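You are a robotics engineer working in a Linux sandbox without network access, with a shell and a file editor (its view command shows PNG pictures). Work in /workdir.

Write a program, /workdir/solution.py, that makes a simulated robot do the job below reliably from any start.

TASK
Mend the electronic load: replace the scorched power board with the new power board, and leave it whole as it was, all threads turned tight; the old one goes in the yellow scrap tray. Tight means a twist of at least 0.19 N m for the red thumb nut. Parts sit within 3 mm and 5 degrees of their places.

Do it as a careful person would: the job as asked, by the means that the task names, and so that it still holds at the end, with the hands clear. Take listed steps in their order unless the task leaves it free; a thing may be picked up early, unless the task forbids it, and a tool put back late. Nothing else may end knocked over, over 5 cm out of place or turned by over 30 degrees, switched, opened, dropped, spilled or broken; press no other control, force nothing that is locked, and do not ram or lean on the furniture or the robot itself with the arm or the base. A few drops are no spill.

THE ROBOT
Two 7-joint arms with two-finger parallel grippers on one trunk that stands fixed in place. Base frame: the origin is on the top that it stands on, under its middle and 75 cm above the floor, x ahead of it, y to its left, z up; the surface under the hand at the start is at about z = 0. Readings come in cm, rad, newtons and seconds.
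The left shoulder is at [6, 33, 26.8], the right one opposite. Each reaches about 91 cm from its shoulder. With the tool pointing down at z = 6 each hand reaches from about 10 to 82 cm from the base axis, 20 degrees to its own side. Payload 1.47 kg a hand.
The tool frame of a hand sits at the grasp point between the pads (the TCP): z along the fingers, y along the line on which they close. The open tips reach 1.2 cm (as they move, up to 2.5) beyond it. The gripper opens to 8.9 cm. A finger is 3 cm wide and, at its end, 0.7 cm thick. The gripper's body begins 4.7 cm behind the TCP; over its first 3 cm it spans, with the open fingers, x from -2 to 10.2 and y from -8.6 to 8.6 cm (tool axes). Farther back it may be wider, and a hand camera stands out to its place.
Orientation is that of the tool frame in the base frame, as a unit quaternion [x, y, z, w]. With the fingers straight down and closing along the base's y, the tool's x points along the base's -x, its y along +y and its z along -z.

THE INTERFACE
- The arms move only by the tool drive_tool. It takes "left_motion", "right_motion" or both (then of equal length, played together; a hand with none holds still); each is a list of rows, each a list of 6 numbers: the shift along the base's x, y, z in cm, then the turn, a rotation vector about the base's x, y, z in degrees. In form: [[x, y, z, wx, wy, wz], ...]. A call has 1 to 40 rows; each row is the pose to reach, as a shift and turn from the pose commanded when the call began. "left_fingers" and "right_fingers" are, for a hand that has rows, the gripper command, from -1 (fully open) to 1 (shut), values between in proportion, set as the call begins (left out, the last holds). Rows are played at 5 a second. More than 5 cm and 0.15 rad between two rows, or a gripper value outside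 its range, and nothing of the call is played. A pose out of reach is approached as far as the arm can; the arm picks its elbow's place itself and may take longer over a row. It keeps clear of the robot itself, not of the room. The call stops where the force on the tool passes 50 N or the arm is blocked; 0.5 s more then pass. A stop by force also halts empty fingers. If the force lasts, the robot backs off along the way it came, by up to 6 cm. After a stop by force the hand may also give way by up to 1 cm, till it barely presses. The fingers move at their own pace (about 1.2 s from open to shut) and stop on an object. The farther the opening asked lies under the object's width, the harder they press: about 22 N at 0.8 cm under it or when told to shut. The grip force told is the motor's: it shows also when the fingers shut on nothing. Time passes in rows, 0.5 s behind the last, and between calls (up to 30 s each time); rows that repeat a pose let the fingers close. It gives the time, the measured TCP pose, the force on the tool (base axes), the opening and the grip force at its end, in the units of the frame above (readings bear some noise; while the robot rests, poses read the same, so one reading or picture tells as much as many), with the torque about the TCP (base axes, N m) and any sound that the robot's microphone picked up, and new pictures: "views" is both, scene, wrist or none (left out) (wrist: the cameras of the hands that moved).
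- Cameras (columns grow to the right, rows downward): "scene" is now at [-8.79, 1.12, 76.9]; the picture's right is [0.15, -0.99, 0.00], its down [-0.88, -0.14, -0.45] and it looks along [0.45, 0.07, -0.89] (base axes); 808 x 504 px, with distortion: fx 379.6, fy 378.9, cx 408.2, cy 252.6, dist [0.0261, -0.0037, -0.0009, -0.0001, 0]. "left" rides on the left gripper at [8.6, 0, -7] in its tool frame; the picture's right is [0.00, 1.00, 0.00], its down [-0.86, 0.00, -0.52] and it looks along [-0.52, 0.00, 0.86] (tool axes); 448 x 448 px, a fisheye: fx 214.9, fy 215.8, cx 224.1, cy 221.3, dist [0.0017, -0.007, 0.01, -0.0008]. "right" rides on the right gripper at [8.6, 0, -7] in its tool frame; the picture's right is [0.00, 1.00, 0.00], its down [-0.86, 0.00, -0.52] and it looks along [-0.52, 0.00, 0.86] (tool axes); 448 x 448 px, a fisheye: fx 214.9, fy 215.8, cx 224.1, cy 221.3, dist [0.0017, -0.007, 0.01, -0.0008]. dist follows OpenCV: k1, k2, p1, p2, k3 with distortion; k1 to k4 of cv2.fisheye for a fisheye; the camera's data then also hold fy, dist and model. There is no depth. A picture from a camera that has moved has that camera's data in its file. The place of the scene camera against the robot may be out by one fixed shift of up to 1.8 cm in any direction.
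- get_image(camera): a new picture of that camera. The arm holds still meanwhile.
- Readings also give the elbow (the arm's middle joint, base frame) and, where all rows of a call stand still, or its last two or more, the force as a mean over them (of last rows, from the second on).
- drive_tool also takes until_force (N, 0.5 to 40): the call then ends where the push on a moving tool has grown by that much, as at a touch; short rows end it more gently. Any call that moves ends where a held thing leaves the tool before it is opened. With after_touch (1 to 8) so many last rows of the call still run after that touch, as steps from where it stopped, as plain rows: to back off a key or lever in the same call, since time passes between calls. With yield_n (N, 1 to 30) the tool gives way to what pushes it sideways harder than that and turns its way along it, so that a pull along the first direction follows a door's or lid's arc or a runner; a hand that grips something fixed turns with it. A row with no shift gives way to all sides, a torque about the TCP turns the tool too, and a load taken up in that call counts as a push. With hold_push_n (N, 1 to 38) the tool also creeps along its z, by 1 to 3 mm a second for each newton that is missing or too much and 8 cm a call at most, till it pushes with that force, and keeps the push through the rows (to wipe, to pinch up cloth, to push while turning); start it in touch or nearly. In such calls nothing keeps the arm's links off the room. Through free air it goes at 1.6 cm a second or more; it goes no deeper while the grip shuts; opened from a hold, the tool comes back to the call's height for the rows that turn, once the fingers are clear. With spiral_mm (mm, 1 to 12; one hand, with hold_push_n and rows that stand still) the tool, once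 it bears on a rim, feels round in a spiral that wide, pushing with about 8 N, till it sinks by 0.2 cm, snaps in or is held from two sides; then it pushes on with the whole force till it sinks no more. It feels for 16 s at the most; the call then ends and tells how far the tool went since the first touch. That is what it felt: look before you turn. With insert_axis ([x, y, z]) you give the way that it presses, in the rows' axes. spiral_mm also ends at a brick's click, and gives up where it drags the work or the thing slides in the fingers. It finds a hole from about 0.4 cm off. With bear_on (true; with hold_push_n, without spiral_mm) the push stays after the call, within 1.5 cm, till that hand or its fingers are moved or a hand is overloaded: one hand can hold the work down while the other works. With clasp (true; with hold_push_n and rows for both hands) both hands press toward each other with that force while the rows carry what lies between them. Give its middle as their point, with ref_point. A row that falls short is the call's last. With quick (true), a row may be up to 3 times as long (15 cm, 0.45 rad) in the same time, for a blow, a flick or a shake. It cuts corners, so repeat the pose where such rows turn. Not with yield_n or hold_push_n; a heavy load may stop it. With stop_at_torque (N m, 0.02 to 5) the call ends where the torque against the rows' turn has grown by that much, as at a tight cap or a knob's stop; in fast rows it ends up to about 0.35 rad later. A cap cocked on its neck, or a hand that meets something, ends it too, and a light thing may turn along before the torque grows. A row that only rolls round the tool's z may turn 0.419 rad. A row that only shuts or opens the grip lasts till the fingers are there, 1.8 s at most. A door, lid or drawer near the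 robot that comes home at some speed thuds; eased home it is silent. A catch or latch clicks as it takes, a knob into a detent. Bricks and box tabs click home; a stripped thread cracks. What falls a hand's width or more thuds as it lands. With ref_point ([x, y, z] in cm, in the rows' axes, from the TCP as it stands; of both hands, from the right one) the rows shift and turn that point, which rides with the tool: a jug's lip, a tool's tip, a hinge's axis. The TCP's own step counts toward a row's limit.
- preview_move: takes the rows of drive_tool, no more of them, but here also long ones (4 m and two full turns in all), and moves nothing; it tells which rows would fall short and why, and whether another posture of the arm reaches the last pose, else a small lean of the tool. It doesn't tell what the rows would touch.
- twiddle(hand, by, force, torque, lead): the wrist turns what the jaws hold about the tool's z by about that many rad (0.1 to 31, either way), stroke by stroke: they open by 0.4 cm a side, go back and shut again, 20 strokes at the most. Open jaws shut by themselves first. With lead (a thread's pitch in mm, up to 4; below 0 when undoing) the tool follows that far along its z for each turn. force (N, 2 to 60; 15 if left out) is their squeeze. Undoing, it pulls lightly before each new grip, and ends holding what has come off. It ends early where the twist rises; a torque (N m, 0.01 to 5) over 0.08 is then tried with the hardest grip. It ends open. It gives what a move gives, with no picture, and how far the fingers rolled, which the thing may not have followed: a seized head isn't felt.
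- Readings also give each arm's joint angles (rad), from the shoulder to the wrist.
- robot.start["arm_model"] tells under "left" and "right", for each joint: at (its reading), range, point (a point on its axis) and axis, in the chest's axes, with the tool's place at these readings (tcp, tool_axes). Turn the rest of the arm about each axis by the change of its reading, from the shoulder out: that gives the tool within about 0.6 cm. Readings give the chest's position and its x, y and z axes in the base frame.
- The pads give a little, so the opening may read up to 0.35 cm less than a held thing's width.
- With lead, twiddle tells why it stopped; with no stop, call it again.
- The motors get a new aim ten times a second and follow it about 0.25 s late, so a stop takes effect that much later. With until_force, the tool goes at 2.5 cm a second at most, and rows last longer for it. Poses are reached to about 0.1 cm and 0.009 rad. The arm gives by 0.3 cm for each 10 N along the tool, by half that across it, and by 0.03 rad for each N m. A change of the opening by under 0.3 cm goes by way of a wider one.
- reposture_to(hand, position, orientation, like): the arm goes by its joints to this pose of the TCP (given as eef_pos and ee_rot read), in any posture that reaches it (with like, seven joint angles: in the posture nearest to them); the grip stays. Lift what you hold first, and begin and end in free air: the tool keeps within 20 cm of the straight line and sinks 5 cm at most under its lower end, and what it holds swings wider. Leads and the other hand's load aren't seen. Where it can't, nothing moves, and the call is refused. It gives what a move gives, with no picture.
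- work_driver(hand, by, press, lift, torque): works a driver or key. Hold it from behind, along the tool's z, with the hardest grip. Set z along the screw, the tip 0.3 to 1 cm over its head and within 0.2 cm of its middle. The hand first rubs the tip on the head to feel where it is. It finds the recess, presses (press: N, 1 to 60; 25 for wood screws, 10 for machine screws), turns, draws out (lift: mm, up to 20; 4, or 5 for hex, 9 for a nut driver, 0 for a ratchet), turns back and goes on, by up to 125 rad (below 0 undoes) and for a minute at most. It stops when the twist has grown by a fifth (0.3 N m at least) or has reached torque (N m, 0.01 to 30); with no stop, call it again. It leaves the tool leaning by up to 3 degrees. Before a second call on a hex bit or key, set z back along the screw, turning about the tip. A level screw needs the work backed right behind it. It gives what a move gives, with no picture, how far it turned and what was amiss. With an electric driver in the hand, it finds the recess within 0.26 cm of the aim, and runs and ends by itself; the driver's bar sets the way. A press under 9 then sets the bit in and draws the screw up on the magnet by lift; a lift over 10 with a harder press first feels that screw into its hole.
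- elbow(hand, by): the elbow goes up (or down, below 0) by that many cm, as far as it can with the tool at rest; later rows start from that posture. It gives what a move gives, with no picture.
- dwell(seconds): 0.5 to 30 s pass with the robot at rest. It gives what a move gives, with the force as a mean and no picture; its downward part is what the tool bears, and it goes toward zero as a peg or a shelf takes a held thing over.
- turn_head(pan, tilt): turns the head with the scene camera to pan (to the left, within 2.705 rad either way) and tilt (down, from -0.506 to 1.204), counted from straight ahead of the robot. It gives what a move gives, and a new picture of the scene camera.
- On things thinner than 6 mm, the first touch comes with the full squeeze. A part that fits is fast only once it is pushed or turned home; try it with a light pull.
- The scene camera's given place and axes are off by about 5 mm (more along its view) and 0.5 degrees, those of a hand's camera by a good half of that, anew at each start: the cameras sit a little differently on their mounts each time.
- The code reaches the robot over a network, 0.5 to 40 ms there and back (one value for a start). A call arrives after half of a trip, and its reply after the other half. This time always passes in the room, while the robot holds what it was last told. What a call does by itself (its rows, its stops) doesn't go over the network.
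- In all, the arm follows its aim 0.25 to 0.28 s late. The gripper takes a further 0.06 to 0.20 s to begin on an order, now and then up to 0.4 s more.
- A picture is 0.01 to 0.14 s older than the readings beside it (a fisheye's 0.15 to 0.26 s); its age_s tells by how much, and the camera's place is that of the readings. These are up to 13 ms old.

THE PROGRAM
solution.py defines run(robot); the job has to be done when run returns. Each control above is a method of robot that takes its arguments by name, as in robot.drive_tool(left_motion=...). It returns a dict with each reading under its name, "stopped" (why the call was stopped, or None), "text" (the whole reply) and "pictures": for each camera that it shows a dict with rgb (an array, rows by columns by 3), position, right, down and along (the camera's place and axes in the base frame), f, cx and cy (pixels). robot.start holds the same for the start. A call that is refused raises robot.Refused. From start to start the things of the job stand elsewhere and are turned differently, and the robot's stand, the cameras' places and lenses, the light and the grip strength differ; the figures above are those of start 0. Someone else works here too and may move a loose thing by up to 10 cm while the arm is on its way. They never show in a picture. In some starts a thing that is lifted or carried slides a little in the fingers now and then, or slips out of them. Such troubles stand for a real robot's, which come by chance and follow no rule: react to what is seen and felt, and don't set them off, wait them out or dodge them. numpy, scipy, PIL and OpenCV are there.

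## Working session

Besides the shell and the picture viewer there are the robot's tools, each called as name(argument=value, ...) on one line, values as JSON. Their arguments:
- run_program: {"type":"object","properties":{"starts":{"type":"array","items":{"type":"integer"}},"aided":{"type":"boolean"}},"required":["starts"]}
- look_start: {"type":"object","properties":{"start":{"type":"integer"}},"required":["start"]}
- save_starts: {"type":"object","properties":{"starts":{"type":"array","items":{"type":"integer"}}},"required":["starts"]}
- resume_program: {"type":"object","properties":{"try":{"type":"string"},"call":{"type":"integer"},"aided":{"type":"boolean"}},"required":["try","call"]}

Start 0 reads:
clock: 0.0
left_eef_pos: [44.08, 37.0, 31.36]
left_ee_rot: [0.0, 1.0, 0.0, 0.0]
left_wrist_force: [0.0, -0.3, 0.7]
left_ft_torque: [0.01, 0.0, 0.0]
left_opening: 8.86
left_grip_force: 0.1
left_joint angles: [-0.775, -0.394, 0.555, 2.119, 0.208, 1.367, 2.843]
left_elbow: [2.74, 26.07, 55.53]
right_eef_pos: [46.03, -4.76, 35.85]
right_ee_rot: [0.0, 1.0, 0.0, 0.0]
right_wrist_force: [-0.2, -0.4, 0.1]
right_ft_torque: [0.06, -0.01, -0.03]
right_opening: 8.86
right_grip_force: 0.0
right_joint angles: [0.476, 0.047, 0.143, 1.613, -0.007, 1.482, -2.522]
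right_elbow: [11.35, -29.34, 55.84]
chest position: [-0.01, 0.01, 26.8]
chest axes: [[1.0, 0.0, 0.0], [0.0, 1.0, 0.0], [0.0, 0.0, 1.0]]
head pan, tilt: [0.154, 1.1]
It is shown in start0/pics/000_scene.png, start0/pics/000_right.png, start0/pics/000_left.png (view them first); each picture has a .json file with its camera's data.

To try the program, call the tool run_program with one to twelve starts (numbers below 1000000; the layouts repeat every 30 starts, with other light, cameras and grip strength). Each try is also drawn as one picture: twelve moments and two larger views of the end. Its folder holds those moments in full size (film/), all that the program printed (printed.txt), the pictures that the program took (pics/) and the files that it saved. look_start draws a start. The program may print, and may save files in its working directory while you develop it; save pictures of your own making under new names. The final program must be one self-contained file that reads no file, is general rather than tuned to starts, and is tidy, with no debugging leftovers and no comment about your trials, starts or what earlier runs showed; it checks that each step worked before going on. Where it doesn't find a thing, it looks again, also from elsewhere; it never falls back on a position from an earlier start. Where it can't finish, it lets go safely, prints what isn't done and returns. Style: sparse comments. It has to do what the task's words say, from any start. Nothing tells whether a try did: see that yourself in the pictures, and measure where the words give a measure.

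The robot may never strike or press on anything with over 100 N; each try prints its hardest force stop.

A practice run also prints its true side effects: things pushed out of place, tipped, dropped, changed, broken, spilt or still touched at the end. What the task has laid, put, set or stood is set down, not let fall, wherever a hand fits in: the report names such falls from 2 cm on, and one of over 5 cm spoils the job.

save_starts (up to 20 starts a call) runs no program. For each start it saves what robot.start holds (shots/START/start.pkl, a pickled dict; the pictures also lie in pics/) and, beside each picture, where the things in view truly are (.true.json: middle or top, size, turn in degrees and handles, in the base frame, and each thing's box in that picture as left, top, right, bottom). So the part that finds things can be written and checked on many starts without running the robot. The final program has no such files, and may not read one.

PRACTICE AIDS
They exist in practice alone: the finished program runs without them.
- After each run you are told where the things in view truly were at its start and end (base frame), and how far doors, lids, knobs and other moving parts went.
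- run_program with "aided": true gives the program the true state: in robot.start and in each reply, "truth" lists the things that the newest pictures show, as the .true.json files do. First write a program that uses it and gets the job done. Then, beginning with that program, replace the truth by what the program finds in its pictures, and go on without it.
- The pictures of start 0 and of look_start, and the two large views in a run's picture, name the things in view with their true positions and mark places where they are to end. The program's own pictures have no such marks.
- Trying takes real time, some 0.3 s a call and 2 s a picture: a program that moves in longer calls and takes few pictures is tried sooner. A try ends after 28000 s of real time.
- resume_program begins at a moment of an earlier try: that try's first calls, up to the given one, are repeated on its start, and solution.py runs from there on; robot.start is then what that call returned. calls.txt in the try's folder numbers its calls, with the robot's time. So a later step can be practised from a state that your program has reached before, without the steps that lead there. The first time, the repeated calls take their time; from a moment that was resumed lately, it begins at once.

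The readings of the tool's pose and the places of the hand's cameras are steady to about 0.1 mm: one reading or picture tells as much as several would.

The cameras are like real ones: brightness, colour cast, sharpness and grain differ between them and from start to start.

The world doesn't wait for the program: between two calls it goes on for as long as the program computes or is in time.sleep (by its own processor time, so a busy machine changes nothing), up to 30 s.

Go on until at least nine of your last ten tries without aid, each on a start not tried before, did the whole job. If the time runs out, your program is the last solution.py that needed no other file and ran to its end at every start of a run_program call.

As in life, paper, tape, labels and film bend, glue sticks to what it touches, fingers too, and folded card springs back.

```bash
cd /workdir; ls -laR . | head -50; for f in start0/pics/*.json; do echo $f; cat $f; echo; done; nproc; python3 -V; pip list 2>/dev/null
```

```text
.:
total 16
drwxr-xr-x  4 agent agent 4096 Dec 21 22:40 .
drwxr-xr-x 22 root  root  4096 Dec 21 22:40 ..
drwxr-xr-x  2 agent agent 4096 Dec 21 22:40 pics
drwxr-xr-x  3 agent agent 4096 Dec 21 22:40 start0

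./pics:
total 8
drwxr-xr-x 2 agent agent 4096 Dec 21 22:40 .
drwxr-xr-x 4 agent agent 4096 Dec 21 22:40 ..

./start0:
total 12
drwxr-xr-x 3 agent agent 4096 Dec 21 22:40 .
drwxr-xr-x 4 agent agent 4096 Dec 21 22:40 ..
drwxr-xr-x 2 agent agent 4096 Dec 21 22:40 pics

./start0/pics:
total 1112
drwxr-xr-x 2 agent agent   4096 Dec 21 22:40 .
drwxr-xr-x 3 agent agent   4096 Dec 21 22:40 ..
-rw-r--r-- 1 agent agent    266 Jan  1  1970 000_left.json
-rw-r--r-- 1 agent agent 266372 Jan  1  1970 000_left.png
-rw-r--r-- 1 agent agent    265 Jan  1  1970 000_right.json
-rw-r--r-- 1 agent agent 296070 Jan  1  1970 000_right.png
-rw-r--r-- 1 agent agent    273 Jan  1  1970 000_scene.json
-rw-r--r-- 1 agent agent 547289 Jan  1  1970 000_scene.png
start0/pics/000_left.json
{"position": [35.54, 37.07, 38.34], "right": [-0.0007, 1.0, 0.0004], "down": [0.8564, 0.0004, 0.5163], "along": [0.5163, 0.0007, -0.8564], "f": 214.9, "cx": 224.1, "cy": 221.3, "fy": 215.8, "dist": [0.0017, -0.007, 0.01, -0.0008], "model": "fisheye", "age_s": 0.221}
start0/pics/000_right.json
{"position": [37.42, -4.8, 42.94], "right": [-0.0007, 1.0, 0.0004], "down": [0.8562, 0.0004, 0.5167], "along": [0.5167, 0.0006, -0.8562], "f": 214.9, "cx": 224.1, "cy": 221.3, "fy": 215.8, "dist": [0.0017, -0.007, 0.01, -0.0008], "model": "fisheye", "age_s": 0.191}
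start0/pics/000_scene.json
{"position": [-8.79, 1.12, 76.9], "right": [0.1534, -0.9882, 0.0], "down": [-0.8801, -0.1366, -0.4546], "along": [0.4492, 0.0697, -0.8907], "f": 379.6, "cx": 408.2, "cy": 252.6, "fy": 378.9, "dist": [0.0261, -0.0037, -0.0009, -0.0001, 0], "model": "radial", "age_s": 0.024}
2
Python 3.13.15
```

View /workdir/start0/pics/000_scene.png

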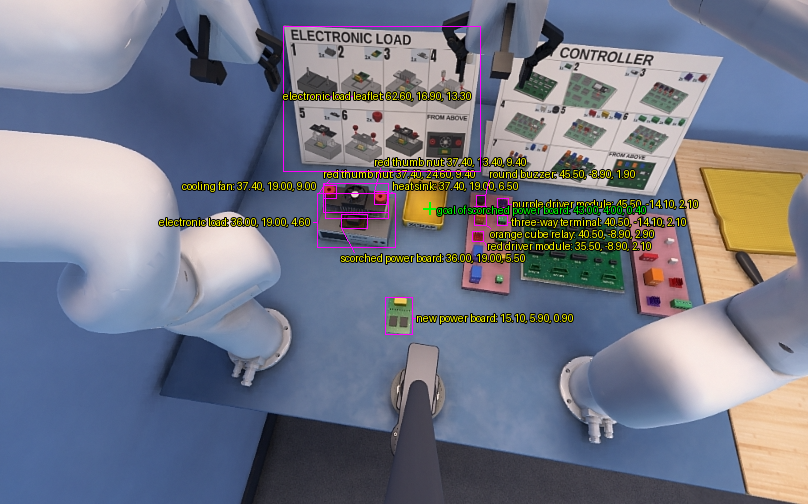

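View /workdir/start0/pics/000_right.png

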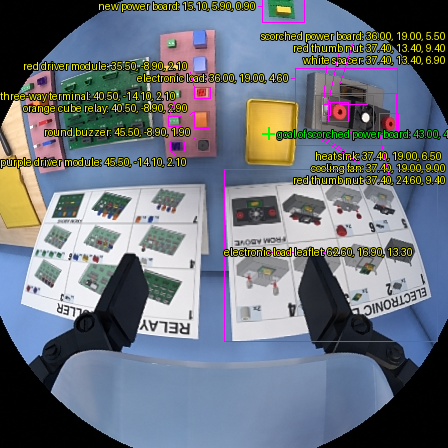

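View /workdir/start0/pics/000_left.png

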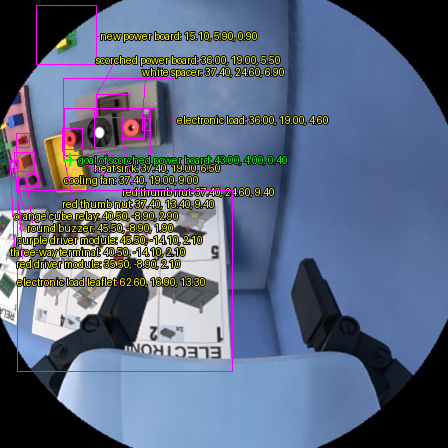

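save_starts(starts=[0,1,2,3,4,5,6,7,8,9,10,11,12,13,14,15,16,17,18,19])

```text
shots/0: start.pkl, pics/000_scene.true.json, pics/000_right.true.json, pics/000_left.true.json
shots/1: start.pkl, pics/000_scene.true.json, pics/000_right.true.json, pics/000_left.true.json
shots/2: start.pkl, pics/000_scene.true.json, pics/000_right.true.json, pics/000_left.true.json
shots/3: start.pkl, pics/000_scene.true.json, pics/000_right.true.json, pics/000_left.true.json
shots/4: start.pkl, pics/000_scene.true.json, pics/000_right.true.json, pics/000_left.true.json
shots/5: start.pkl, pics/000_scene.true.json, pics/000_right.true.json, pics/000_left.true.json
shots/6: start.pkl, pics/000_scene.true.json, pics/000_right.true.json, pics/000_left.true.json
shots/7: start.pkl, pics/000_scene.true.json, pics/000_right.true.json, pics/000_left.true.json
shots/8: start.pkl, pics/000_scene.true.json, pics/000_right.true.json, pics/000_left.true.json
shots/9: start.pkl, pics/000_scene.true.json, pics/000_right.true.json, pics/000_left.true.json
shots/10: start.pkl, pics/000_scene.true.json, pics/000_right.true.json, pics/000_left.true.json
shots/11: start.pkl, pics/000_scene.true.json, pics/000_right.true.json, pics/000_left.true.json
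shots/12: start.pkl, pics/000_scene.true.json, pics/000_right.true.json, pics/000_left.true.json
shots/13: start.pkl, pics/000_scene.true.json, pics/000_right.true.json, pics/000_left.true.json
shots/14: start.pkl, pics/000_scene.true.json, pics/000_right.true.json, pics/000_left.true.json
shots/15: start.pkl, pics/000_scene.true.json, pics/000_right.true.json, pics/000_left.true.json
shots/16: start.pkl, pics/000_scene.true.json, pics/000_right.true.json, pics/000_left.true.json
shots/17: start.pkl, pics/000_scene.true.json, pics/000_right.true.json, pics/000_left.true.json
shots/18: start.pkl, pics/000_scene.true.json, pics/000_right.true.json, pics/000_left.true.json
shots/19: start.pkl, pics/000_scene.true.json, pics/000_right.true.json, pics/000_left.true.json
```

```bash
cd /workdir; python3 -c "
import numpy, scipy, cv2, PIL
print(numpy.__version__, scipy.__version__, cv2.__version__, PIL.__version__)
try:
    import matplotlib; print('mpl')
except Exception as e: print(e)
"; free -g; which gcc g++
```

```text
2.3.5 1.16.1 4.12.0 12.3.0
No module named 'matplotlib'
               total        used        free      shared  buff/cache   available
Mem:               3           0           3           0           0           3
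Swap:              0           0           0which: no gcc in (/usr/local/sbin:/usr/local/bin:/usr/sbin:/usr/bin:/sbin:/bin)
which: no g++ in (/usr/local/sbin:/usr/local/bin:/usr/sbin:/usr/bin:/sbin:/bin)
```

save_starts(starts=[20,21,22,23,24,25,26,27,28,29])

```text
shots/20: start.pkl, pics/000_scene.true.json, pics/000_right.true.json, pics/000_left.true.json
shots/21: start.pkl, pics/000_scene.true.json, pics/000_right.true.json, pics/000_left.true.json
shots/22: start.pkl, pics/000_scene.true.json, pics/000_right.true.json, pics/000_left.true.json
shots/23: start.pkl, pics/000_scene.true.json, pics/000_right.true.json, pics/000_left.true.json
shots/24: start.pkl, pics/000_scene.true.json, pics/000_right.true.json, pics/000_left.true.json
shots/25: start.pkl, pics/000_scene.true.json, pics/000_right.true.json, pics/000_left.true.json
shots/26: start.pkl, pics/000_scene.true.json, pics/000_right.true.json, pics/000_left.true.json
shots/27: start.pkl, pics/000_scene.true.json, pics/000_right.true.json, pics/000_left.true.json
shots/28: start.pkl, pics/000_scene.true.json, pics/000_right.true.json, pics/000_left.true.json
shots/29: start.pkl, pics/000_scene.true.json, pics/000_right.true.json, pics/000_left.true.json
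```

```bash
cd /workdir; ls shots/0 shots/0/pics; cat shots/0/pics/000_scene.true.json; echo; cat shots/0/pics/000_right.true.json | head -c 1500; python3 -c "
import pickle
s=pickle.load(open('shots/0/start.pkl','rb'))
for k,v in s.items():
    if k=='pictures':
        for c,p in v.items(): print(c,{a:(b if a!='rgb' else b.shape) for a,b in p.items()})
    else: print(k,':',v)
"
```

```text
shots/0:
pics
start.pkl

shots/0/pics:
000_left.json
000_left.png
000_left.true.json
000_right.json
000_right.png
000_right.true.json
000_scene.json
000_scene.png
000_scene.true.json
{"time_s": 0.0, "things": [{"name": "new power board", "centre": [15.1, 5.9, 0.9], "size": [5.0, 7.6, 1.9], "yaw": 93.0, "tilt": 0, "foot_top_z": [0.0, 1.9], "box": [385, 297, 412, 334]}, {"name": "heat sink", "centre": [37.4, 19.0, 6.5], "size": [13.6, 4.6, 2.6], "yaw": -90.0, "tilt": 0, "foot_top_z": [5.2, 7.8], "box": [325, 193, 388, 218]}, {"name": "cooling fan", "centre": [37.4, 19.0, 9.0], "size": [13.6, 5.0, 1.8], "yaw": -90.0, "tilt": 0, "foot_top_z": [8.1, 9.9], "box": [323, 183, 388, 212]}, {"name": "white spacer", "centre": [37.4, 24.6, 6.9], "size": [1.8, 1.8, 2.4], "yaw": -90.0, "tilt": 0, "foot_top_z": [5.7, 8.1]}, {"name": "white spacer", "centre": [37.4, 13.4, 6.9], "size": [1.8, 1.8, 2.4], "yaw": -90.0, "tilt": 0, "foot_top_z": [5.7, 8.1]}, {"name": "red thumb nut", "centre": [37.4, 24.6, 9.4], "size": [2.6, 2.6, 2.0], "yaw": -90.0, "tilt": 0, "foot_top_z": [8.4, 10.4], "box": [323, 185, 336, 198]}, {"name": "red thumb nut", "centre": [37.4, 13.4, 9.4], "size": [2.6, 2.6, 2.0], "yaw": -90.0, "tilt": 0, "foot_top_z": [8.4, 10.4], "box": [374, 191, 387, 204]}, {"name": "scorched power board", "centre": [36.0, 19.0, 5.5], "size": [5.0, 7.6, 1.9], "yaw": -90.0, "tilt": 0, "foot_top_z": [4.6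, 6.5], "box": [341, 214, 367, 228]}, {"name": "scrap", "top": [43.0, 4.0, 0.4], "size": [8.9, 11.9], "yaw": -90.0}, {"name": "orange cube relay", "centre": [40.5, -8.9, 2.9], "size": [2.1, 2.7, 4.0], "yaw": -90.0, "tilt": 0, "foot_top_z": [0.9, 4.9], "box": [474, 206, 486, 225]}, {"name": "round buzzer", "centre": [45.5, -8.9, 1.9], "size": [2.2, 2.2, 2.0], "yaw": -90.0, "tilt": 0, "foot_top_z": [0.9, 2.9], "box": [476, 195, 485, 206]}, {"name": "purple driver module", "centre": [45.5, -14.1, 2.1], "size": [2.4, 2.0, 2.3], "yaw": -90.0, "tilt": 0, "foot_top_z": [0.9, 3.2], "box": [497, 198, 508, 207]}, {"name": "electronic load", "centre": [36.0, 19.0, 4.6], "size": [16.0, 11.0, 9.2], "yaw": -90.0, "tilt": 0, "foot_top_z": [0.0, 9.2], "box": [317, 193, 395, 247]}, {"name": "three-way terminal", "centre": [40.5, -14.1, 2.1], "size": [2.0, 1.4, 2.3], "yaw": -90.0, "tilt": 0, "foot_top_z": [0.9, 3.2], "box": [497, 215, 507, 225]}, {"name": "electronic load leaflet", "centre": [62.6, 16.9, 13.3], "size": [42.0, 19.3, 26.5], "yaw": -85.0, "tilt": 0, "foot_top_z": [0.0, 26.5], "box": [283, 26, 480, 171]}, {"name": "red driver module", "centre": [35.5, -8.9, 2.1], "size": [2.4, 2.0, 2.3], "yaw": -90.0, "tilt": 0, "foot_top_z": [0.9, 3.2], "box": [472, 231, 483, 241]}]}
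{"time_s": 0.0, "things": [{"name": "new power board", "centre": [15.1, 5.9, 0.9], "size": [5.0, 7.6, 1.9], "yaw": 93.0, "tilt": 0, "foot_top_z": [0.0, 1.9], "box": [262, -17, 304, 22]}, {"name": "heat sink", "centre": [37.4, 19.0, 6.5], "size": [13.6, 4.6, 2.6], "yaw": -90.0, "tilt": 0, "foot_top_z": [5.2, 7.8], "box": [315, 95, 373, 132]}, {"name": "cooling fan", "centre": [37.4, 19.0, 9.0], "size": [13.6, 5.0, 1.8], "yaw": -90.0, "tilt": 0, "foot_top_z": [8.1, 9.9], "box": [321, 93, 396, 139]}, {"name": "white spacer", "centre": [37.4, 24.6, 6.9], "size": [1.8, 1.8, 2.4], "yaw": -90.0, "tilt": 0, "foot_top_z": [5.7, 8.1]}, {"name": "white spacer", "centre": [37.4, 13.4, 6.9], "size": [1.8, 1.8, 2.4], "yaw": -90.0, "tilt": 0, "foot_top_z": [5.7, 8.1], "box": [323, 104, 330, 115]}, {"name": "red thumb nut", "centre": [37.4, 24.6, 9.4], "size": [2.6, 2.6, 2.0], "yaw": -90.0, "tilt": 0, "foot_top_z": [8.4, 10.4], "box": [379, 113, 398, 133]}, {"name": "red thumb nut", "centre": [37.4, 13.4, 9.4], "size": [2.6, 2.6, 2.0], "yaw": -90.0, "tilt": 0, "foot_top_z": [8.4, 10.4], "box": [328, 102, 348, 121]}, {"name": "scorched power board", "centre": [36.0, 19.0, 5.5], "size": [5.0, 7.6, 1.9], "yaw": -90.0, "tilt": 0, "foot_top_z": [4.6, 6.5], "box": [339, 85, 367, 104]}, {"name": "scrap", "top": [43.0, 4.0, 0.4], "size": [8.9, 11.9], "yaw": -90.0}, {"name": "orange cube relay", "centre": [40.5, -8.9, 2.9], "size": [2.1, 2.7, 4.0], "yaw": -90.0, "tilt": 0, "foot_top_z": [0.9, 4.9], "stopped : None
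text : clock: 0.0
left_eef_pos: [44.08, 37.0, 31.36]
left_ee_rot: [0.0, 1.0, 0.0, 0.0]
left_wrist_force: [0.0, -0.3, 0.7]
left_ft_torque: [0.01, 0.0, 0.0]
left_opening: 8.86
left_grip_force: 0.1
left_joint angles: [-0.775, -0.394, 0.555, 2.119, 0.208, 1.367, 2.843]
left_elbow: [2.74, 26.07, 55.53]
right_eef_pos: [46.03, -4.76, 35.85]
right_ee_rot: [0.0, 1.0, 0.0, 0.0]
right_wrist_force: [-0.2, -0.4, 0.1]
right_ft_torque: [0.06, -0.01, -0.03]
right_opening: 8.86
right_grip_force: 0.0
right_joint angles: [0.476, 0.047, 0.143, 1.613, -0.007, 1.482, -2.522]
right_elbow: [11.35, -29.34, 55.84]
chest position: [-0.01, 0.01, 26.8]
chest axes: [[1.0, 0.0, 0.0], [0.0, 1.0, 0.0], [0.0, 0.0, 1.0]]
head pan, tilt: [0.154, 1.1]
clock : 0.0
left_eef_pos : [44.08, 37.0, 31.36]
left_ee_rot : [0.0, 1.0, 0.0, 0.0]
left_wrist_force : [0.0, -0.3, 0.7]
left_ft_torque : [0.01, 0.0, 0.0]
left_opening : 8.86
left_grip_force : 0.1
left_joint angles : [-0.775, -0.394, 0.555, 2.119, 0.208, 1.367, 2.843]
left_elbow : [2.74, 26.07, 55.53]
right_eef_pos : [46.03, -4.76, 35.85]
right_ee_rot : [0.0, 1.0, 0.0, 0.0]
right_wrist_force : [-0.2, -0.4, 0.1]
right_ft_torque : [0.06, -0.01, -0.03]
right_opening : 8.86
right_grip_force : 0.0
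right_joint angles : [0.476, 0.047, 0.143, 1.613, -0.007, 1.482, -2.522]
right_elbow : [11.35, -29.34, 55.84]
chest position : [-0.01, 0.01, 26.8]
chest axes : [[1.0, 0.0, 0.0], [0.0, 1.0, 0.0], [0.0, 0.0, 1.0]]
head pan, tilt : [0.154, 1.1]
scene {'position': array([-8.79,  1.12, 76.9 ]), 'right': array([ 0.1534, -0.9882,  0.    ]), 'down': array([-0.8801, -0.1366, -0.4546]), 'along': array([ 0.4492,  0.0697, -0.8907]), 'f': 379.6, 'cx': 408.2, 'cy': 252.6, 'fy': 378.9, 'dist': array([ 0.0261, -0.0037, -0.0009, -0.0001,  0.    ]), 'model': 'radial', 'age_s': 0.024, 'rgb': (504, 808, 3)}
right {'position': array([37.42, -4.8 , 42.94]), 'right': array([-7.e-04,  1.e+00,  4.e-04]), 'down': array([8.562e-01, 4.000e-04, 5.167e-01]), 'along': array([ 5.167e-01,  6.000e-04, -8.562e-01]), 'f': 214.9, 'cx': 224.1, 'cy': 221.3, 'fy': 215.8, 'dist': array([ 0.0017, -0.007 ,  0.01  , -0.0008]), 'model': 'fisheye', 'age_s': 0.191, 'rgb': (448, 448, 3)}
left {'position': array([35.54, 37.07, 38.34]), 'right': array([-7.e-04,  1.e+00,  4.e-04]), 'down': array([8.564e-01, 4.000e-04, 5.163e-01]), 'along': array([ 5.163e-01,  7.000e-04, -8.564e-01]), 'f': 214.9, 'cx': 224.1, 'cy': 221.3, 'fy': 215.8, 'dist': array([ 0.0017, -0.007 ,  0.01  , -0.0008]), 'model': 'fisheye', 'age_s': 0.221, 'rgb': (448, 448, 3)}
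arm_model : {'left': {'at': [-0.77475, -0.39462, 0.55536, 2.1197, 0.20857, 1.36677, 2.84401], 'range': [[-3.05433, 3.05433], [-2.02458, 2.05949], [-3.05433, 3.05433], [-0.05236, 3.15905], [-3.05433, 3.05433], [-1.65806, 3.10669], [-3.05433, 3.05433]], 'point': [[6.0, 33.0, 0.0], [6.0, 33.0, 0.0], [-2.05, 25.12, 27.05], [2.83, 26.02, 28.77], [36.83, 34.77, 29.24], [36.83, 34.77, 29.24], [44.1, 37.0, 19.54]], 'axis': [[0.0, 0.0, -1.0], [-0.6996, 0.7145, 0.0], [0.2748, 0.269, -0.9231], [-0.2467, 0.9476, 0.2027], [-0.9362, -0.2871, 0.2028], [-0.2932, 0.956, 0.0], [0.0003, 0.0001, 1.0]], 'slides': [False, False, False, False, False, False, False], 'tcp': [44.09, 37.0, 4.56], 'tool_axes': [[-1.0, 0.0, 0.0003], [0.0, 1.0, -0.0001], [-0.0003, -0.0001, -1.0]]}, 'right': {'at': [0.47665, 0.04643, 0.14224, 1.61303, -0.00663, 1.48266, -2.52235], 'range': [[-3.05433, 3.05433], [-2.02458, 2.05949], [-3.05433, 3.05433], [-0.05236, 3.15905], [-3.05433, 3.05433], [-1.65806, 3.10669], [-3.05433, 3.05433]], 'point': [[6.0, -33.0, 0.0], [6.0, -33.0, 0.0], [7.21, -32.38, 29.27], [11.48, -29.33, 29.03], [39.84, -9.17, 33.74], [39.84, -9.17, 33.74], [46.03, -4.76, 24.04]], 'axis': [[0.0, 0.0, 1.0], [-0.4588, 0.8885, 0.0], [0.0412, 0.0213, 0.9989], [-0.58, 0.8146, 0.0066], [0.8111, 0.5783, -0.088], [-0.5805, 0.8142, 0.0], [0.0, 0.0, -1.0]], 'slides': [False, False, False, False, False, False, False], 'tcp': [46.03, -4.76, 9.06], 'tool_axes': [[-1.0, -0.0001, 0.0], [-0.0001, 1.0, 0.0], [0.0, 0.0, -1.0]]}}
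```

```bash
cd /workdir; cat > list_starts.py <<'E'
import json,pickle,glob
for s in range(30):
    T={}
    for c in ['scene','left','right']:
        for t in json.load(open(f'shots/{s}/pics/000_{c}.true.json'))['things']:
            T[(t['name'],tuple(t.get('centre',t.get('top'))))]=t
    st=pickle.load(open(f'shots/{s}/start.pkl','rb'))
    print('==',s,st['left_eef_pos'],st['right_eef_pos'],st['head pan, tilt'],st['chest position'],st['pictures']['scene']['position'])
    for (n,c),t in sorted(T.items()):
        if any(k in n for k in ['power','heat','fan','spacer','nut','scrap','load']):
            print('   ',n,c,t['size'],t['yaw'],t.get('foot_top_z'))
    print('   other:',[n for (n,c) in T if not any(k in n for k in ['power','heat','fan','spacer','nut','scrap','load'])])
E
python3 list_starts.py | head -200
```

```text
== 0 [44.08, 37.0, 31.36] [46.03, -4.76, 35.85] [0.154, 1.1] [-0.01, 0.01, 26.8] [-8.79  1.12 76.9 ]
    cooling fan (37.4, 19.0, 9.0) [13.6, 5.0, 1.8] -90.0 [8.1, 9.9]
    electronic load (36.0, 19.0, 4.6) [16.0, 11.0, 9.2] -90.0 [0.0, 9.2]
    electronic load leaflet (62.6, 16.9, 13.3) [42.0, 19.3, 26.5] -85.0 [0.0, 26.5]
    heat sink (37.4, 19.0, 6.5) [13.6, 4.6, 2.6] -90.0 [5.2, 7.8]
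    new power board (15.1, 5.9, 0.9) [5.0, 7.6, 1.9] 93.0 [0.0, 1.9]
    red thumb nut (37.4, 13.4, 9.4) [2.6, 2.6, 2.0] -90.0 [8.4, 10.4]
    red thumb nut (37.4, 24.6, 9.4) [2.6, 2.6, 2.0] -90.0 [8.4, 10.4]
    scorched power board (36.0, 19.0, 5.5) [5.0, 7.6, 1.9] -90.0 [4.6, 6.5]
    scrap (43.0, 4.0, 0.4) [8.9, 11.9] -90.0 None
    white spacer (37.4, 13.4, 6.9) [1.8, 1.8, 2.4] -90.0 [5.7, 8.1]
    white spacer (37.4, 24.6, 6.9) [1.8, 1.8, 2.4] -90.0 [5.7, 8.1]
   other: ['orange cube relay', 'round buzzer', 'purple driver module', 'three-way terminal', 'red driver module']
== 1 [42.83, 40.41, 29.58] [46.12, 3.82, 34.38] [0.113, 1.096] [-0.01, -0.0, 26.79] [-8.72  0.83 76.93]
    cooling fan (37.4, 19.0, 9.0) [13.6, 5.0, 1.8] -90.0 [8.1, 9.9]
    electronic load (36.0, 19.0, 4.6) [16.0, 11.0, 9.2] -90.0 [0.0, 9.2]
    electronic load leaflet (63.6, 15.1, 13.3) [42.0, 19.3, 26.5] -84.0 [0.0, 26.5]
    heat sink (37.4, 19.0, 6.5) [13.6, 4.6, 2.6] -90.0 [5.2, 7.8]
    new power board (20.8, 24.5, 0.9) [5.0, 7.6, 1.9] 56.0 [0.0, 1.9]
    red thumb nut (37.4, 13.4, 9.4) [2.6, 2.6, 2.0] -90.0 [8.4, 10.4]
    red thumb nut (37.4, 24.6, 9.4) [2.6, 2.6, 2.0] -90.0 [8.4, 10.4]
    scorched power board (36.0, 19.0, 5.5) [5.0, 7.6, 1.9] -90.0 [4.6, 6.5]
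    scrap (43.0, 4.0, 0.4) [8.9, 11.9] -90.0 None
    white spacer (37.4, 24.6, 6.9) [1.8, 1.8, 2.4] -90.0 [5.7, 8.1]
    yellow scrap tray (43.0, 4.0, 1.4) [9.5, 12.5, 2.8] -90.0 [0.0, 2.8]
   other: ['orange cube relay', 'round buzzer', 'red driver module', 'purple driver module', 'blue cube relay']
== 2 [36.75, 34.8, 32.57] [46.09, 3.84, 25.9] [0.262, 1.065] [-0.0, -0.0, 26.8] [-8.66  1.97 77.16]
    cooling fan (37.4, 19.0, 9.0) [13.6, 5.0, 1.8] -90.0 [8.1, 9.9]
    electronic load (36.0, 19.0, 4.6) [16.0, 11.0, 9.2] -90.0 [0.0, 9.2]
    heat sink (37.4, 19.0, 6.5) [13.6, 4.6, 2.6] -90.0 [5.2, 7.8]
    new power board (20.6, 12.1, 0.9) [5.0, 7.6, 1.9] 164.0 [0.0, 1.9]
    red thumb nut (37.4, 13.4, 9.4) [2.6, 2.6, 2.0] -90.0 [8.4, 10.4]
    red thumb nut (37.4, 24.6, 9.4) [2.6, 2.6, 2.0] -90.0 [8.4, 10.4]
    scorched power board (36.0, 19.0, 5.5) [5.0, 7.6, 1.9] -90.0 [4.6, 6.5]
    scrap (43.0, 4.0, 0.4) [8.9, 11.9] -90.0 None
    white spacer (37.4, 13.4, 6.9) [1.8, 1.8, 2.4] -90.0 [5.7, 8.1]
    yellow scrap tray (43.0, 4.0, 1.4) [9.5, 12.5, 2.8] -90.0 [0.0, 2.8]
   other: ['orange cube relay', 'round buzzer', 'red driver module', 'purple driver module', 'three-way terminal', 'blue cube relay']
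== 3 [34.09, 41.11, 34.25] [38.94, 4.04, 30.66] [0.339, 1.068] [0.0, 0.01, 26.8] [-8.86  2.51 77.13]
    cooling fan (37.4, 19.0, 9.0) [13.6, 5.0, 1.8] -90.0 [8.1, 9.9]
    electronic load (36.0, 19.0, 4.6) [16.0, 11.0, 9.2] -90.0 [0.0, 9.2]
    heat sink (37.4, 19.0, 6.5) [13.6, 4.6, 2.6] -90.0 [5.2, 7.8]
    new power board (30.1, 0.7, 0.9) [5.0, 7.6, 1.9] 139.0 [0.0, 1.9]
    red thumb nut (37.4, 13.4, 9.4) [2.6, 2.6, 2.0] -90.0 [8.4, 10.4]
    red thumb nut (37.4, 24.6, 9.4) [2.6, 2.6, 2.0] -90.0 [8.4, 10.4]
    scorched power board (36.0, 19.0, 5.5) [5.0, 7.6, 1.9] -90.0 [4.6, 6.5]
    scrap (22.9, 16.3, 0.4) [8.9, 11.9] -169.0 None
   other: ['orange cube relay', 'red driver module', 'blue cube relay', 'round buzzer', 'blue cube relay', 'three-way terminal', 'foam pad', 'four-way terminal']
== 4 [33.45, 39.94, 36.66] [46.19, 3.16, 30.37] [0.093, 1.089] [0.0, -0.0, 26.8] [-8.65  0.69 76.97]
    cooling fan (37.4, 19.0, 9.0) [13.6, 5.0, 1.8] -90.0 [8.1, 9.9]
    electronic load (36.0, 19.0, 4.6) [16.0, 11.0, 9.2] -90.0 [0.0, 9.2]
    electronic load leaflet (60.3, 18.3, 13.3) [42.0, 19.3, 26.5] -105.0 [0.0, 26.5]
    heat sink (37.4, 19.0, 6.5) [13.6, 4.6, 2.6] -90.0 [5.2, 7.8]
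    new power board (23.9, 27.0, 0.9) [5.0, 7.6, 1.9] -78.0 [0.0, 1.9]
    red thumb nut (37.4, 13.4, 9.4) [2.6, 2.6, 2.0] -90.0 [8.4, 10.4]
    red thumb nut (37.4, 24.6, 9.4) [2.6, 2.6, 2.0] -90.0 [8.4, 10.4]
    scorched power board (36.0, 19.0, 5.5) [5.0, 7.6, 1.9] -90.0 [4.6, 6.5]
    scrap (36.2, 0.0, 0.4) [8.9, 11.9] 95.0 None
    yellow scrap tray (36.2, 0.0, 1.4) [9.5, 12.5, 2.8] 95.0 [0.0, 2.8]
   other: ['orange cube relay', 'round buzzer', 'red driver module', 'purple driver module', 'three-way terminal', 'blue cube relay']
== 5 [36.22, 39.94, 31.21] [46.27, 0.15, 33.32] [0.302, 1.068] [0.01, -0.0, 26.8] [-8.77  2.25 77.12]
    cooling fan (37.4, 19.0, 9.0) [13.6, 5.0, 1.8] -90.0 [8.1, 9.9]
    electronic load (36.0, 19.0, 4.6) [16.0, 11.0, 9.2] -90.0 [0.0, 9.2]
    heat sink (37.4, 19.0, 6.5) [13.6, 4.6, 2.6] -90.0 [5.2, 7.8]
    new power board (19.3, 23.8, 0.9) [5.0, 7.6, 1.9] 121.0 [0.0, 1.9]
    red thumb nut (37.4, 13.4, 9.4) [2.6, 2.6, 2.0] -90.0 [8.4, 10.4]
    red thumb nut (37.4, 24.6, 9.4) [2.6, 2.6, 2.0] -90.0 [8.4, 10.4]
    scorched power board (36.0, 19.0, 5.5) [5.0, 7.6, 1.9] -90.0 [4.6, 6.5]
    scrap (43.0, 4.0, 0.4) [8.9, 11.9] -90.0 None
    yellow scrap tray (43.0, 4.0, 1.4) [9.5, 12.5, 2.8] -90.0 [0.0, 2.8]
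   other: ['orange cube relay', 'round buzzer', 'red driver module', 'purple driver module', 'three-way terminal', 'blue cube relay', 'four-way terminal']
== 6 [34.78, 40.52, 36.66] [46.29, -0.22, 28.15] [0.258, 1.101] [0.01, -0.01, 26.8] [-8.97  1.86 76.88]
    cooling fan (37.4, 19.0, 9.0) [13.6, 5.0, 1.8] -90.0 [8.1, 9.9]
    electronic load leaflet (61.4, 15.5, 13.3) [42.0, 19.3, 26.5] -88.0 [0.0, 26.5]
    heat sink (37.4, 19.0, 6.5) [13.6, 4.6, 2.6] -90.0 [5.2, 7.8]
    new power board (16.3, 8.9, 0.9) [5.0, 7.6, 1.9] -55.0 [0.0, 1.9]
    red thumb nut (37.4, 13.4, 9.4) [2.6, 2.6, 2.0] -90.0 [8.4, 10.4]
    red thumb nut (37.4, 24.6, 9.4) [2.6, 2.6, 2.0] -90.0 [8.4, 10.4]
    scorched power board (36.0, 19.0, 5.5) [5.0, 7.6, 1.9] -90.0 [4.6, 6.5]
    scrap (43.0, 4.0, 0.4) [8.9, 11.9] -90.0 None
    white spacer (37.4, 13.4, 6.9) [1.8, 1.8, 2.4] -90.0 [5.7, 8.1]
    yellow scrap tray (43.0, 4.0, 1.4) [9.5, 12.5, 2.8] -90.0 [0.0, 2.8]
   other: ['orange cube relay', 'round buzzer', 'red driver module', 'purple driver module', 'three-way terminal', 'blue cube relay']
== 7 [38.98, 50.87, 34.19] [46.28, 0.3, 33.58] [0.272, 1.061] [0.01, -0.0, 26.8] [-8.66  2.05 77.19]
    cooling fan (32.4, 29.0, 9.0) [13.6, 5.0, 1.8] -90.0 [8.1, 9.9]
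    heat sink (32.4, 29.0, 6.5) [13.6, 4.6, 2.6] -90.0 [5.2, 7.8]
    new power board (18.3, 29.5, 0.9) [5.0, 7.6, 1.9] 71.0 [0.0, 1.9]
    red thumb nut (32.4, 23.4, 9.4) [2.6, 2.6, 2.0] -90.0 [8.4, 10.4]
    red thumb nut (32.4, 34.6, 9.4) [2.6, 2.6, 2.0] -90.0 [8.4, 10.4]
    scorched power board (31.0, 29.0, 5.5) [5.0, 7.6, 1.9] -90.0 [4.6, 6.5]
    scrap (12.7, 11.0, 0.4) [8.9, 11.9] -94.0 None
    white spacer (32.4, 23.4, 6.9) [1.8, 1.8, 2.4] -90.0 [5.7, 8.1]
    white spacer (32.4, 34.6, 6.9) [1.8, 1.8, 2.4] -90.0 [5.7, 8.1]
   other: ['round buzzer', 'purple driver module', 'orange cube relay', 'three-way terminal', 'relay controller leaflet', 'red driver module', 'four-way terminal']
== 8 [36.46, 39.03, 36.66] [38.91, 4.49, 30.69] [0.403, 1.026] [0.02, 0.01, 26.81] [-8.72  3.1  77.45]
    cooling fan (37.4, 19.0, 9.0) [13.6, 5.0, 1.8] -90.0 [8.1, 9.9]
    electronic load (36.0, 19.0, 4.6) [16.0, 11.0, 9.2] -90.0 [0.0, 9.2]
    heat sink (37.4, 19.0, 6.5) [13.6, 4.6, 2.6] -90.0 [5.2, 7.8]
    new power board (22.1, 29.4, 0.9) [5.0, 7.6, 1.9] -75.0 [0.0, 1.9]
    red thumb nut (37.4, 13.4, 9.4) [2.6, 2.6, 2.0] -90.0 [8.4, 10.4]
    red thumb nut (37.4, 24.6, 9.4) [2.6, 2.6, 2.0] -90.0 [8.4, 10.4]
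    scorched power board (36.0, 19.0, 5.5) [5.0, 7.6, 1.9] -90.0 [4.6, 6.5]
    scrap (38.2, 1.5, 0.4) [8.9, 11.9] 176.0 None
    yellow scrap tray (38.2, 1.5, 1.4) [9.5, 12.5, 2.8] 176.0 [0.0, 2.8]
   other: ['orange cube relay', 'red driver module', 'blue cube relay', 'round buzzer', 'blue cube relay', 'three-way terminal', 'foam pad']
== 9 [37.55, 37.84, 29.56] [49.62, -2.8, 33.19] [0.216, 1.063] [0.0, -0.0, 26.81] [-8.56  1.63 77.17]
    cooling fan (37.4, 19.0, 9.0) [13.6, 5.0, 1.8] -90.0 [8.1, 9.9]
    electronic load (36.0, 19.0, 4.6) [16.0, 11.0, 9.2] -90.0 [0.0, 9.2]
    heat sink (37.4, 19.0, 6.5) [13.6, 4.6, 2.6] -90.0 [5.2, 7.8]
    new power board (25.1, 5.0, 0.9) [5.0, 7.6, 1.9] 69.0 [0.0, 1.9]
    red thumb nut (37.4, 13.4, 9.4) [2.6, 2.6, 2.0] -90.0 [8.4, 10.4]
    red thumb nut (37.4, 24.6, 9.4) [2.6, 2.6, 2.0] -90.0 [8.4, 10.4]
    scorched power board (36.0, 19.0, 5.5) [5.0, 7.6, 1.9] -90.0 [4.6, 6.5]
    scrap (43.0, 4.0, 0.4) [8.9, 11.9] -90.0 None
    white spacer (37.4, 13.4, 6.9) [1.8, 1.8, 2.4] -90.0 [5.7, 8.1]
    white spacer (37.4, 24.6, 6.9) [1.8, 1.8, 2.4] -90.0 [5.7, 8.1]
    yellow scrap tray (43.0, 4.0, 1.4) [9.5, 12.5, 2.8] -90.0 [0.0, 2.8]
   other: ['round buzzer', 'orange cube relay', 'purple driver module', 'three-way terminal', 'red driver module']
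== 10 [36.26, 34.37, 36.67] [46.26, 1.0, 33.98] [0.141, 1.063] [0.0, -0.01, 26.8] [-8.46  1.08 77.17]
    cooling fan (37.4, 19.0, 9.0) [13.6, 5.0, 1.8] -90.0 [8.1, 9.9]
    electronic load leaflet (61.8, 20.4, 13.3) [42.0, 19.3, 26.5] -90.0 [0.0, 26.5]
    heat sink (37.4, 19.0, 6.5) [13.6, 4.6, 2.6] -90.0 [5.2, 7.8]
    new power board (25.2, 3.0, 0.9) [5.0, 7.6, 1.9] 129.0 [0.0, 1.9]
    red thumb nut (37.4, 13.4, 9.4) [2.6, 2.6, 2.0] -90.0 [8.4, 10.4]
    red thumb nut (37.4, 24.6, 9.4) [2.6, 2.6, 2.0] -90.0 [8.4, 10.4]
    scorched power board (36.0, 19.0, 5.5) [5.0, 7.6, 1.9] -90.0 [4.6, 6.5]
    scrap (43.0, 4.0, 0.4) [8.9, 11.9] -90.0 None
    yellow scrap tray (43.0, 4.0, 1.4) [9.5, 12.5, 2.8] -90.0 [0.0, 2.8]
   other: ['orange cube relay', 'round buzzer', 'red driver module', 'purple driver module', 'three-way terminal', 'blue cube relay', 'four-way terminal']
== 11 [35.92, 39.52, 32.83] [38.98, 3.74, 27.51] [0.398, 1.068] [-0.01, 0.01, 26.81] [-9.02  2.94 77.13]
    cooling fan (37.4, 19.0, 9.0) [13.6, 5.0, 1.8] -90.0 [8.1, 9.9]
    electronic load (36.0, 19.0, 4.6) [16.0, 11.0, 9.2] -90.0 [0.0, 9.2]
    heat sink (37.4, 19.0, 6.5) [13.6, 4.6, 2.6] -90.0 [5.2, 7.8]
    new power board (17.8, 20.8, 0.9) [5.0, 7.6, 1.9] -137.0 [0.0, 1.9]
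    red thumb nut (37.4, 13.4, 9.4) [2.6, 2.6, 2.0] -90.0 [8.4, 10.4]
    red thumb nut (37.4, 24.6, 9.4) [2.6, 2.6, 2.0] -90.0 [8.4, 10.4]
    scorched power board (36.0, 19.0, 5.5) [5.0, 7.6, 1.9] -90.0 [4.6, 6.5]
    scrap (43.0, 4.0, 0.4) [8.9, 11.9] -90.0 None
    yellow scrap tray (43.0, 4.0, 1.4) [9.5, 12.5, 2.8] -90.0 [0.0, 2.8]
   other: ['orange cube relay', 'red driver module', 'blue cube relay', 'round buzzer', 'blue cube relay', 'foam pad', 'three-way terminal']
== 12 [36.49, 39.0, 32.99] [46.18, 2.97, 26.78] [0.471, 1.117] [-0.0, -0.01, 26.81] [-9.64  3.24 76.77]
    cooling fan (37.4, 19.0, 9.0) [13.6, 5.0, 1.8] -90.0 [8.1, 9.9]
    electronic load leaflet (63.1, 20.3, 13.3) [42.0, 19.3, 26.5] -84.0 [0.0, 26.5]
    heat sink (37.4, 19.0, 6.5) [13.6, 4.6, 2.6] -90.0 [5.2, 7.8]
    new power board (8.3, 16.9, 0.9) [5.0, 7.6, 1.9] 174.0 [0.0, 1.9]
    red thumb nut (37.4, 13.4, 9.4) [2.6, 2.6, 2.0] -90.0 [8.4, 10.4]
    red thumb nut (37.4, 24.6, 9.4) [2.6, 2.6, 2.0] -90.0 [8.4, 10.4]
    scorched power board (36.0, 19.0, 5.5) [5.0, 7.6, 1.9] -90.0 [4.6, 6.5]
    scrap (43.0, 4.0, 0.4) [8.9, 11.9] -90.0 None
    white spacer (37.4, 13.4, 6.9) [1.8, 1.8, 2.4] -90.0 [5.7, 8.1]
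    yellow scrap tray (43.0, 4.0, 1.4) [9.5, 12.5, 2.8] -90.0 [0.0, 2.8]
   other: ['orange cube relay', 'round buzzer', 'red driver module', 'purple driver module', 'three-way terminal', 'blue cube relay']
== 13 [40.89, 37.15, 31.86] [46.28, 1.16, 33.75] [0.216, 1.093] [-0.01, -0.0, 26.81] [-8.82  1.58 76.94]
    cooling fan (37.4, 19.0, 9.0) [13.6, 5.0, 1.8] -90.0 [8.1, 9.9]
    electronic load (36.0, 19.0, 4.6) [16.0, 11.0, 9.2] -90.0 [0.0, 9.2]
    electronic load leaflet (66.2, 24.7, 13.3) [42.0, 19.3, 26.5] -91.0 [0.0, 26.5]
    heat sink (37.4, 19.0, 6.5) [13.6, 4.6, 2.6] -90.0 [5.2, 7.8]
    new power board (16.2, 7.5, 0.9) [5.0, 7.6, 1.9] -10.0 [0.0, 1.9]
    red thumb nut (37.4, 13.4, 9.4) [2.6, 2.6, 2.0] -90.0 [8.4, 10.4]
    red thumb nut (37.4, 24.6, 9.4) [2.6, 2.6, 2.0] -90.0 [8.4, 10.4]
    scorched power board (36.0, 19.0, 5.5) [5.0, 7.6, 1.9] -90.0 [4.6, 6.5]
    scrap (43.0, 4.0, 0.4) [8.9, 11.9] -90.0 None
    yellow scrap tray (43.0, 4.0, 1.4) [9.5, 12.5, 2.8] -90.0 [0.0, 2.8]
   other: ['orange cube relay', 'round buzzer', 'red driver module', 'purple driver module', 'three-way terminal', 'blue cube relay']
== 14 [35.62, 39.79, 33.43] [46.1, -3.98, 34.57] [0.237, 1.073] [-0.01, -0.01, 26.8] [-8.7   1.77 77.08]
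    cooling fan (37.4, 19.0, 9.0) [13.6, 5.0, 1.8] -90.0 [8.1, 9.9]
    heat sink (37.4, 19.0, 6.5) [13.6, 4.6, 2.6] -90.0 [5.2, 7.8]
    new power board (33.9, 3.8, 0.9) [5.0, 7.6, 1.9] -106.0 [0.0, 1.9]
    red thumb nut (37.4, 13.4, 9.4) [2.6, 2.6, 2.0] -90.0 [8.4, 10.4]
    red thumb nut (37.4, 24.6, 9.4) [2.6, 2.6, 2.0] -90.0 [8.4, 10.4]
    scorched power board (36.0, 19.0, 5.5) [5.0, 7.6, 1.9] -90.0 [4.6, 6.5]
    scrap (21.9, 14.3, 0.4) [8.9, 11.9] 89.0 None
    white spacer (37.4, 13.4, 6.9) [1.8, 1.8, 2.4] -90.0 [5.7, 8.1]
   other: ['orange cube relay', 'round buzzer', 'purple driver module', 'three-way terminal', 'red driver module', 'blue cube relay', 'four-way terminal', 'foam pad']
== 15 [43.64, 47.94, 36.55] [38.96, 3.99, 28.46] [0.436, 1.115] [0.0, -0.0, 26.8] [-9.52  3.03 76.78]
    cooling fan (32.4, 29.0, 9.0) [13.6, 5.0, 1.8] -90.0 [8.1, 9.9]
    heat sink (32.4, 29.0, 6.5) [13.6, 4.6, 2.6] -90.0 [5.2, 7.8]
    new power board (9.0, 17.2, 0.9) [5.0, 7.6, 1.9] 150.0 [0.0, 1.9]
    red thumb nut (32.4, 23.4, 9.4) [2.6, 2.6, 2.0] -90.0 [8.4, 10.4]
    red thumb nut (32.4, 34.6, 9.4) [2.6, 2.6, 2.0] -90.0 [8.4, 10.4]
    scorched power board (31.0, 29.0, 5.5) [5.0, 7.6, 1.9] -90.0 [4.6, 6.5]
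    scrap (38.0, 14.0, 0.4) [8.9, 11.9] -90.0 None
    white spacer (32.4, 23.4, 6.9) [1.8, 1.8, 2.4] -90.0 [5.7, 8.1]
   other: ['orange cube relay', 'round buzzer', 'purple driver module', 'three-way terminal', 'red driver module', 'four-way terminal', 'blue cube relay', 'foam pad']
== 16 [33.59, 45.97, 36.64] [38.7, 6.06, 33.06] [0.162, 1.08] [0.0, -0.0, 26.81] [-8.63  1.21 77.04]
    cooling fan (37.4, 24.0, 9.0) [13.6, 5.0, 1.8] -90.0 [8.1, 9.9]
    heat sink (37.4, 24.0, 6.5) [13.6, 4.6, 2.6] -90.0 [5.2, 7.8]
    new power board (22.4, 12.9, 0.9) [5.0, 7.6, 1.9] 106.0 [0.0, 1.9]
    red thumb nut (37.4, 18.4, 9.4) [2.6, 2.6, 2.0] -90.0 [8.4, 10.4]
    red thumb nut (37.4, 29.6, 9.4) [2.6, 2.6, 2.0] -90.0 [8.4, 10.4]
    scorched power board (36.0, 24.0, 5.5) [5.0, 7.6, 1.9] -90.0 [4.6, 6.5]
    scrap (37.1, 5.8, 0.4) [8.9, 11.9] 100.0 None
    yellow scrap tray (37.1, 5.8, 1.4) [9.5, 12.5, 2.8] 100.0 [0.0, 2.8]
   other: ['orange cube relay', 'blue cube relay', 'red driver module', 'round buzzer', 'blue cube relay', 'three-way terminal', 'four-way terminal', 'foam pad']
== 17 [34.22, 41.0, 36.65] [38.46, 7.43, 30.28] [0.368, 1.045] [0.0, 0.02, 26.82] [-8.76  2.8  77.31]
    cooling fan (27.4, 19.0, 9.0) [13.6, 5.0, 1.8] -90.0 [8.1, 9.9]
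    electronic load (26.0, 19.0, 4.6) [16.0, 11.0, 9.2] -90.0 [0.0, 9.2]
    electronic load leaflet (57.8, 16.2, 13.3) [42.0, 19.3, 26.5] -91.0 [0.0, 26.5]
    heat sink (27.4, 19.0, 6.5) [13.6, 4.6, 2.6] -90.0 [5.2, 7.8]
    new power board (3.3, 17.0, 0.9) [5.0, 7.6, 1.9] -131.0 [0.0, 1.9]Traceback (most recent call last):
  File "/workdir/list_starts.py", line 11, in <module>
    print('   ',n,c,t['size'],t['yaw'],t.get('foot_top_z'))
    ~~~~~^^^^^^^^^^^^^^^^^^^^^^^^^^^^^^^^^^^^^^^^^^^^^^^^^^
BrokenPipeError: [Errno 32] Broken pipe
```

```bash
cd /workdir; mkdir -p v; python3 -c "
import cv2,numpy as np
for k in range(5):
    ims=[cv2.imread(f'shots/{s}/pics/000_scene.png') for s in range(6*k,6*k+6)]
    for i,im in enumerate(ims): cv2.putText(im,str(6*k+i),(10,30),0,1,(0,0,255),2)
    ims=[cv2.resize(i,(808,504)) for i in ims]
    cv2.imwrite(f'v/m{k}.png',np.vstack([np.hstack(ims[2*r:2*r+2]) for r in range(3)]))
"
```

```text
(no output)
```

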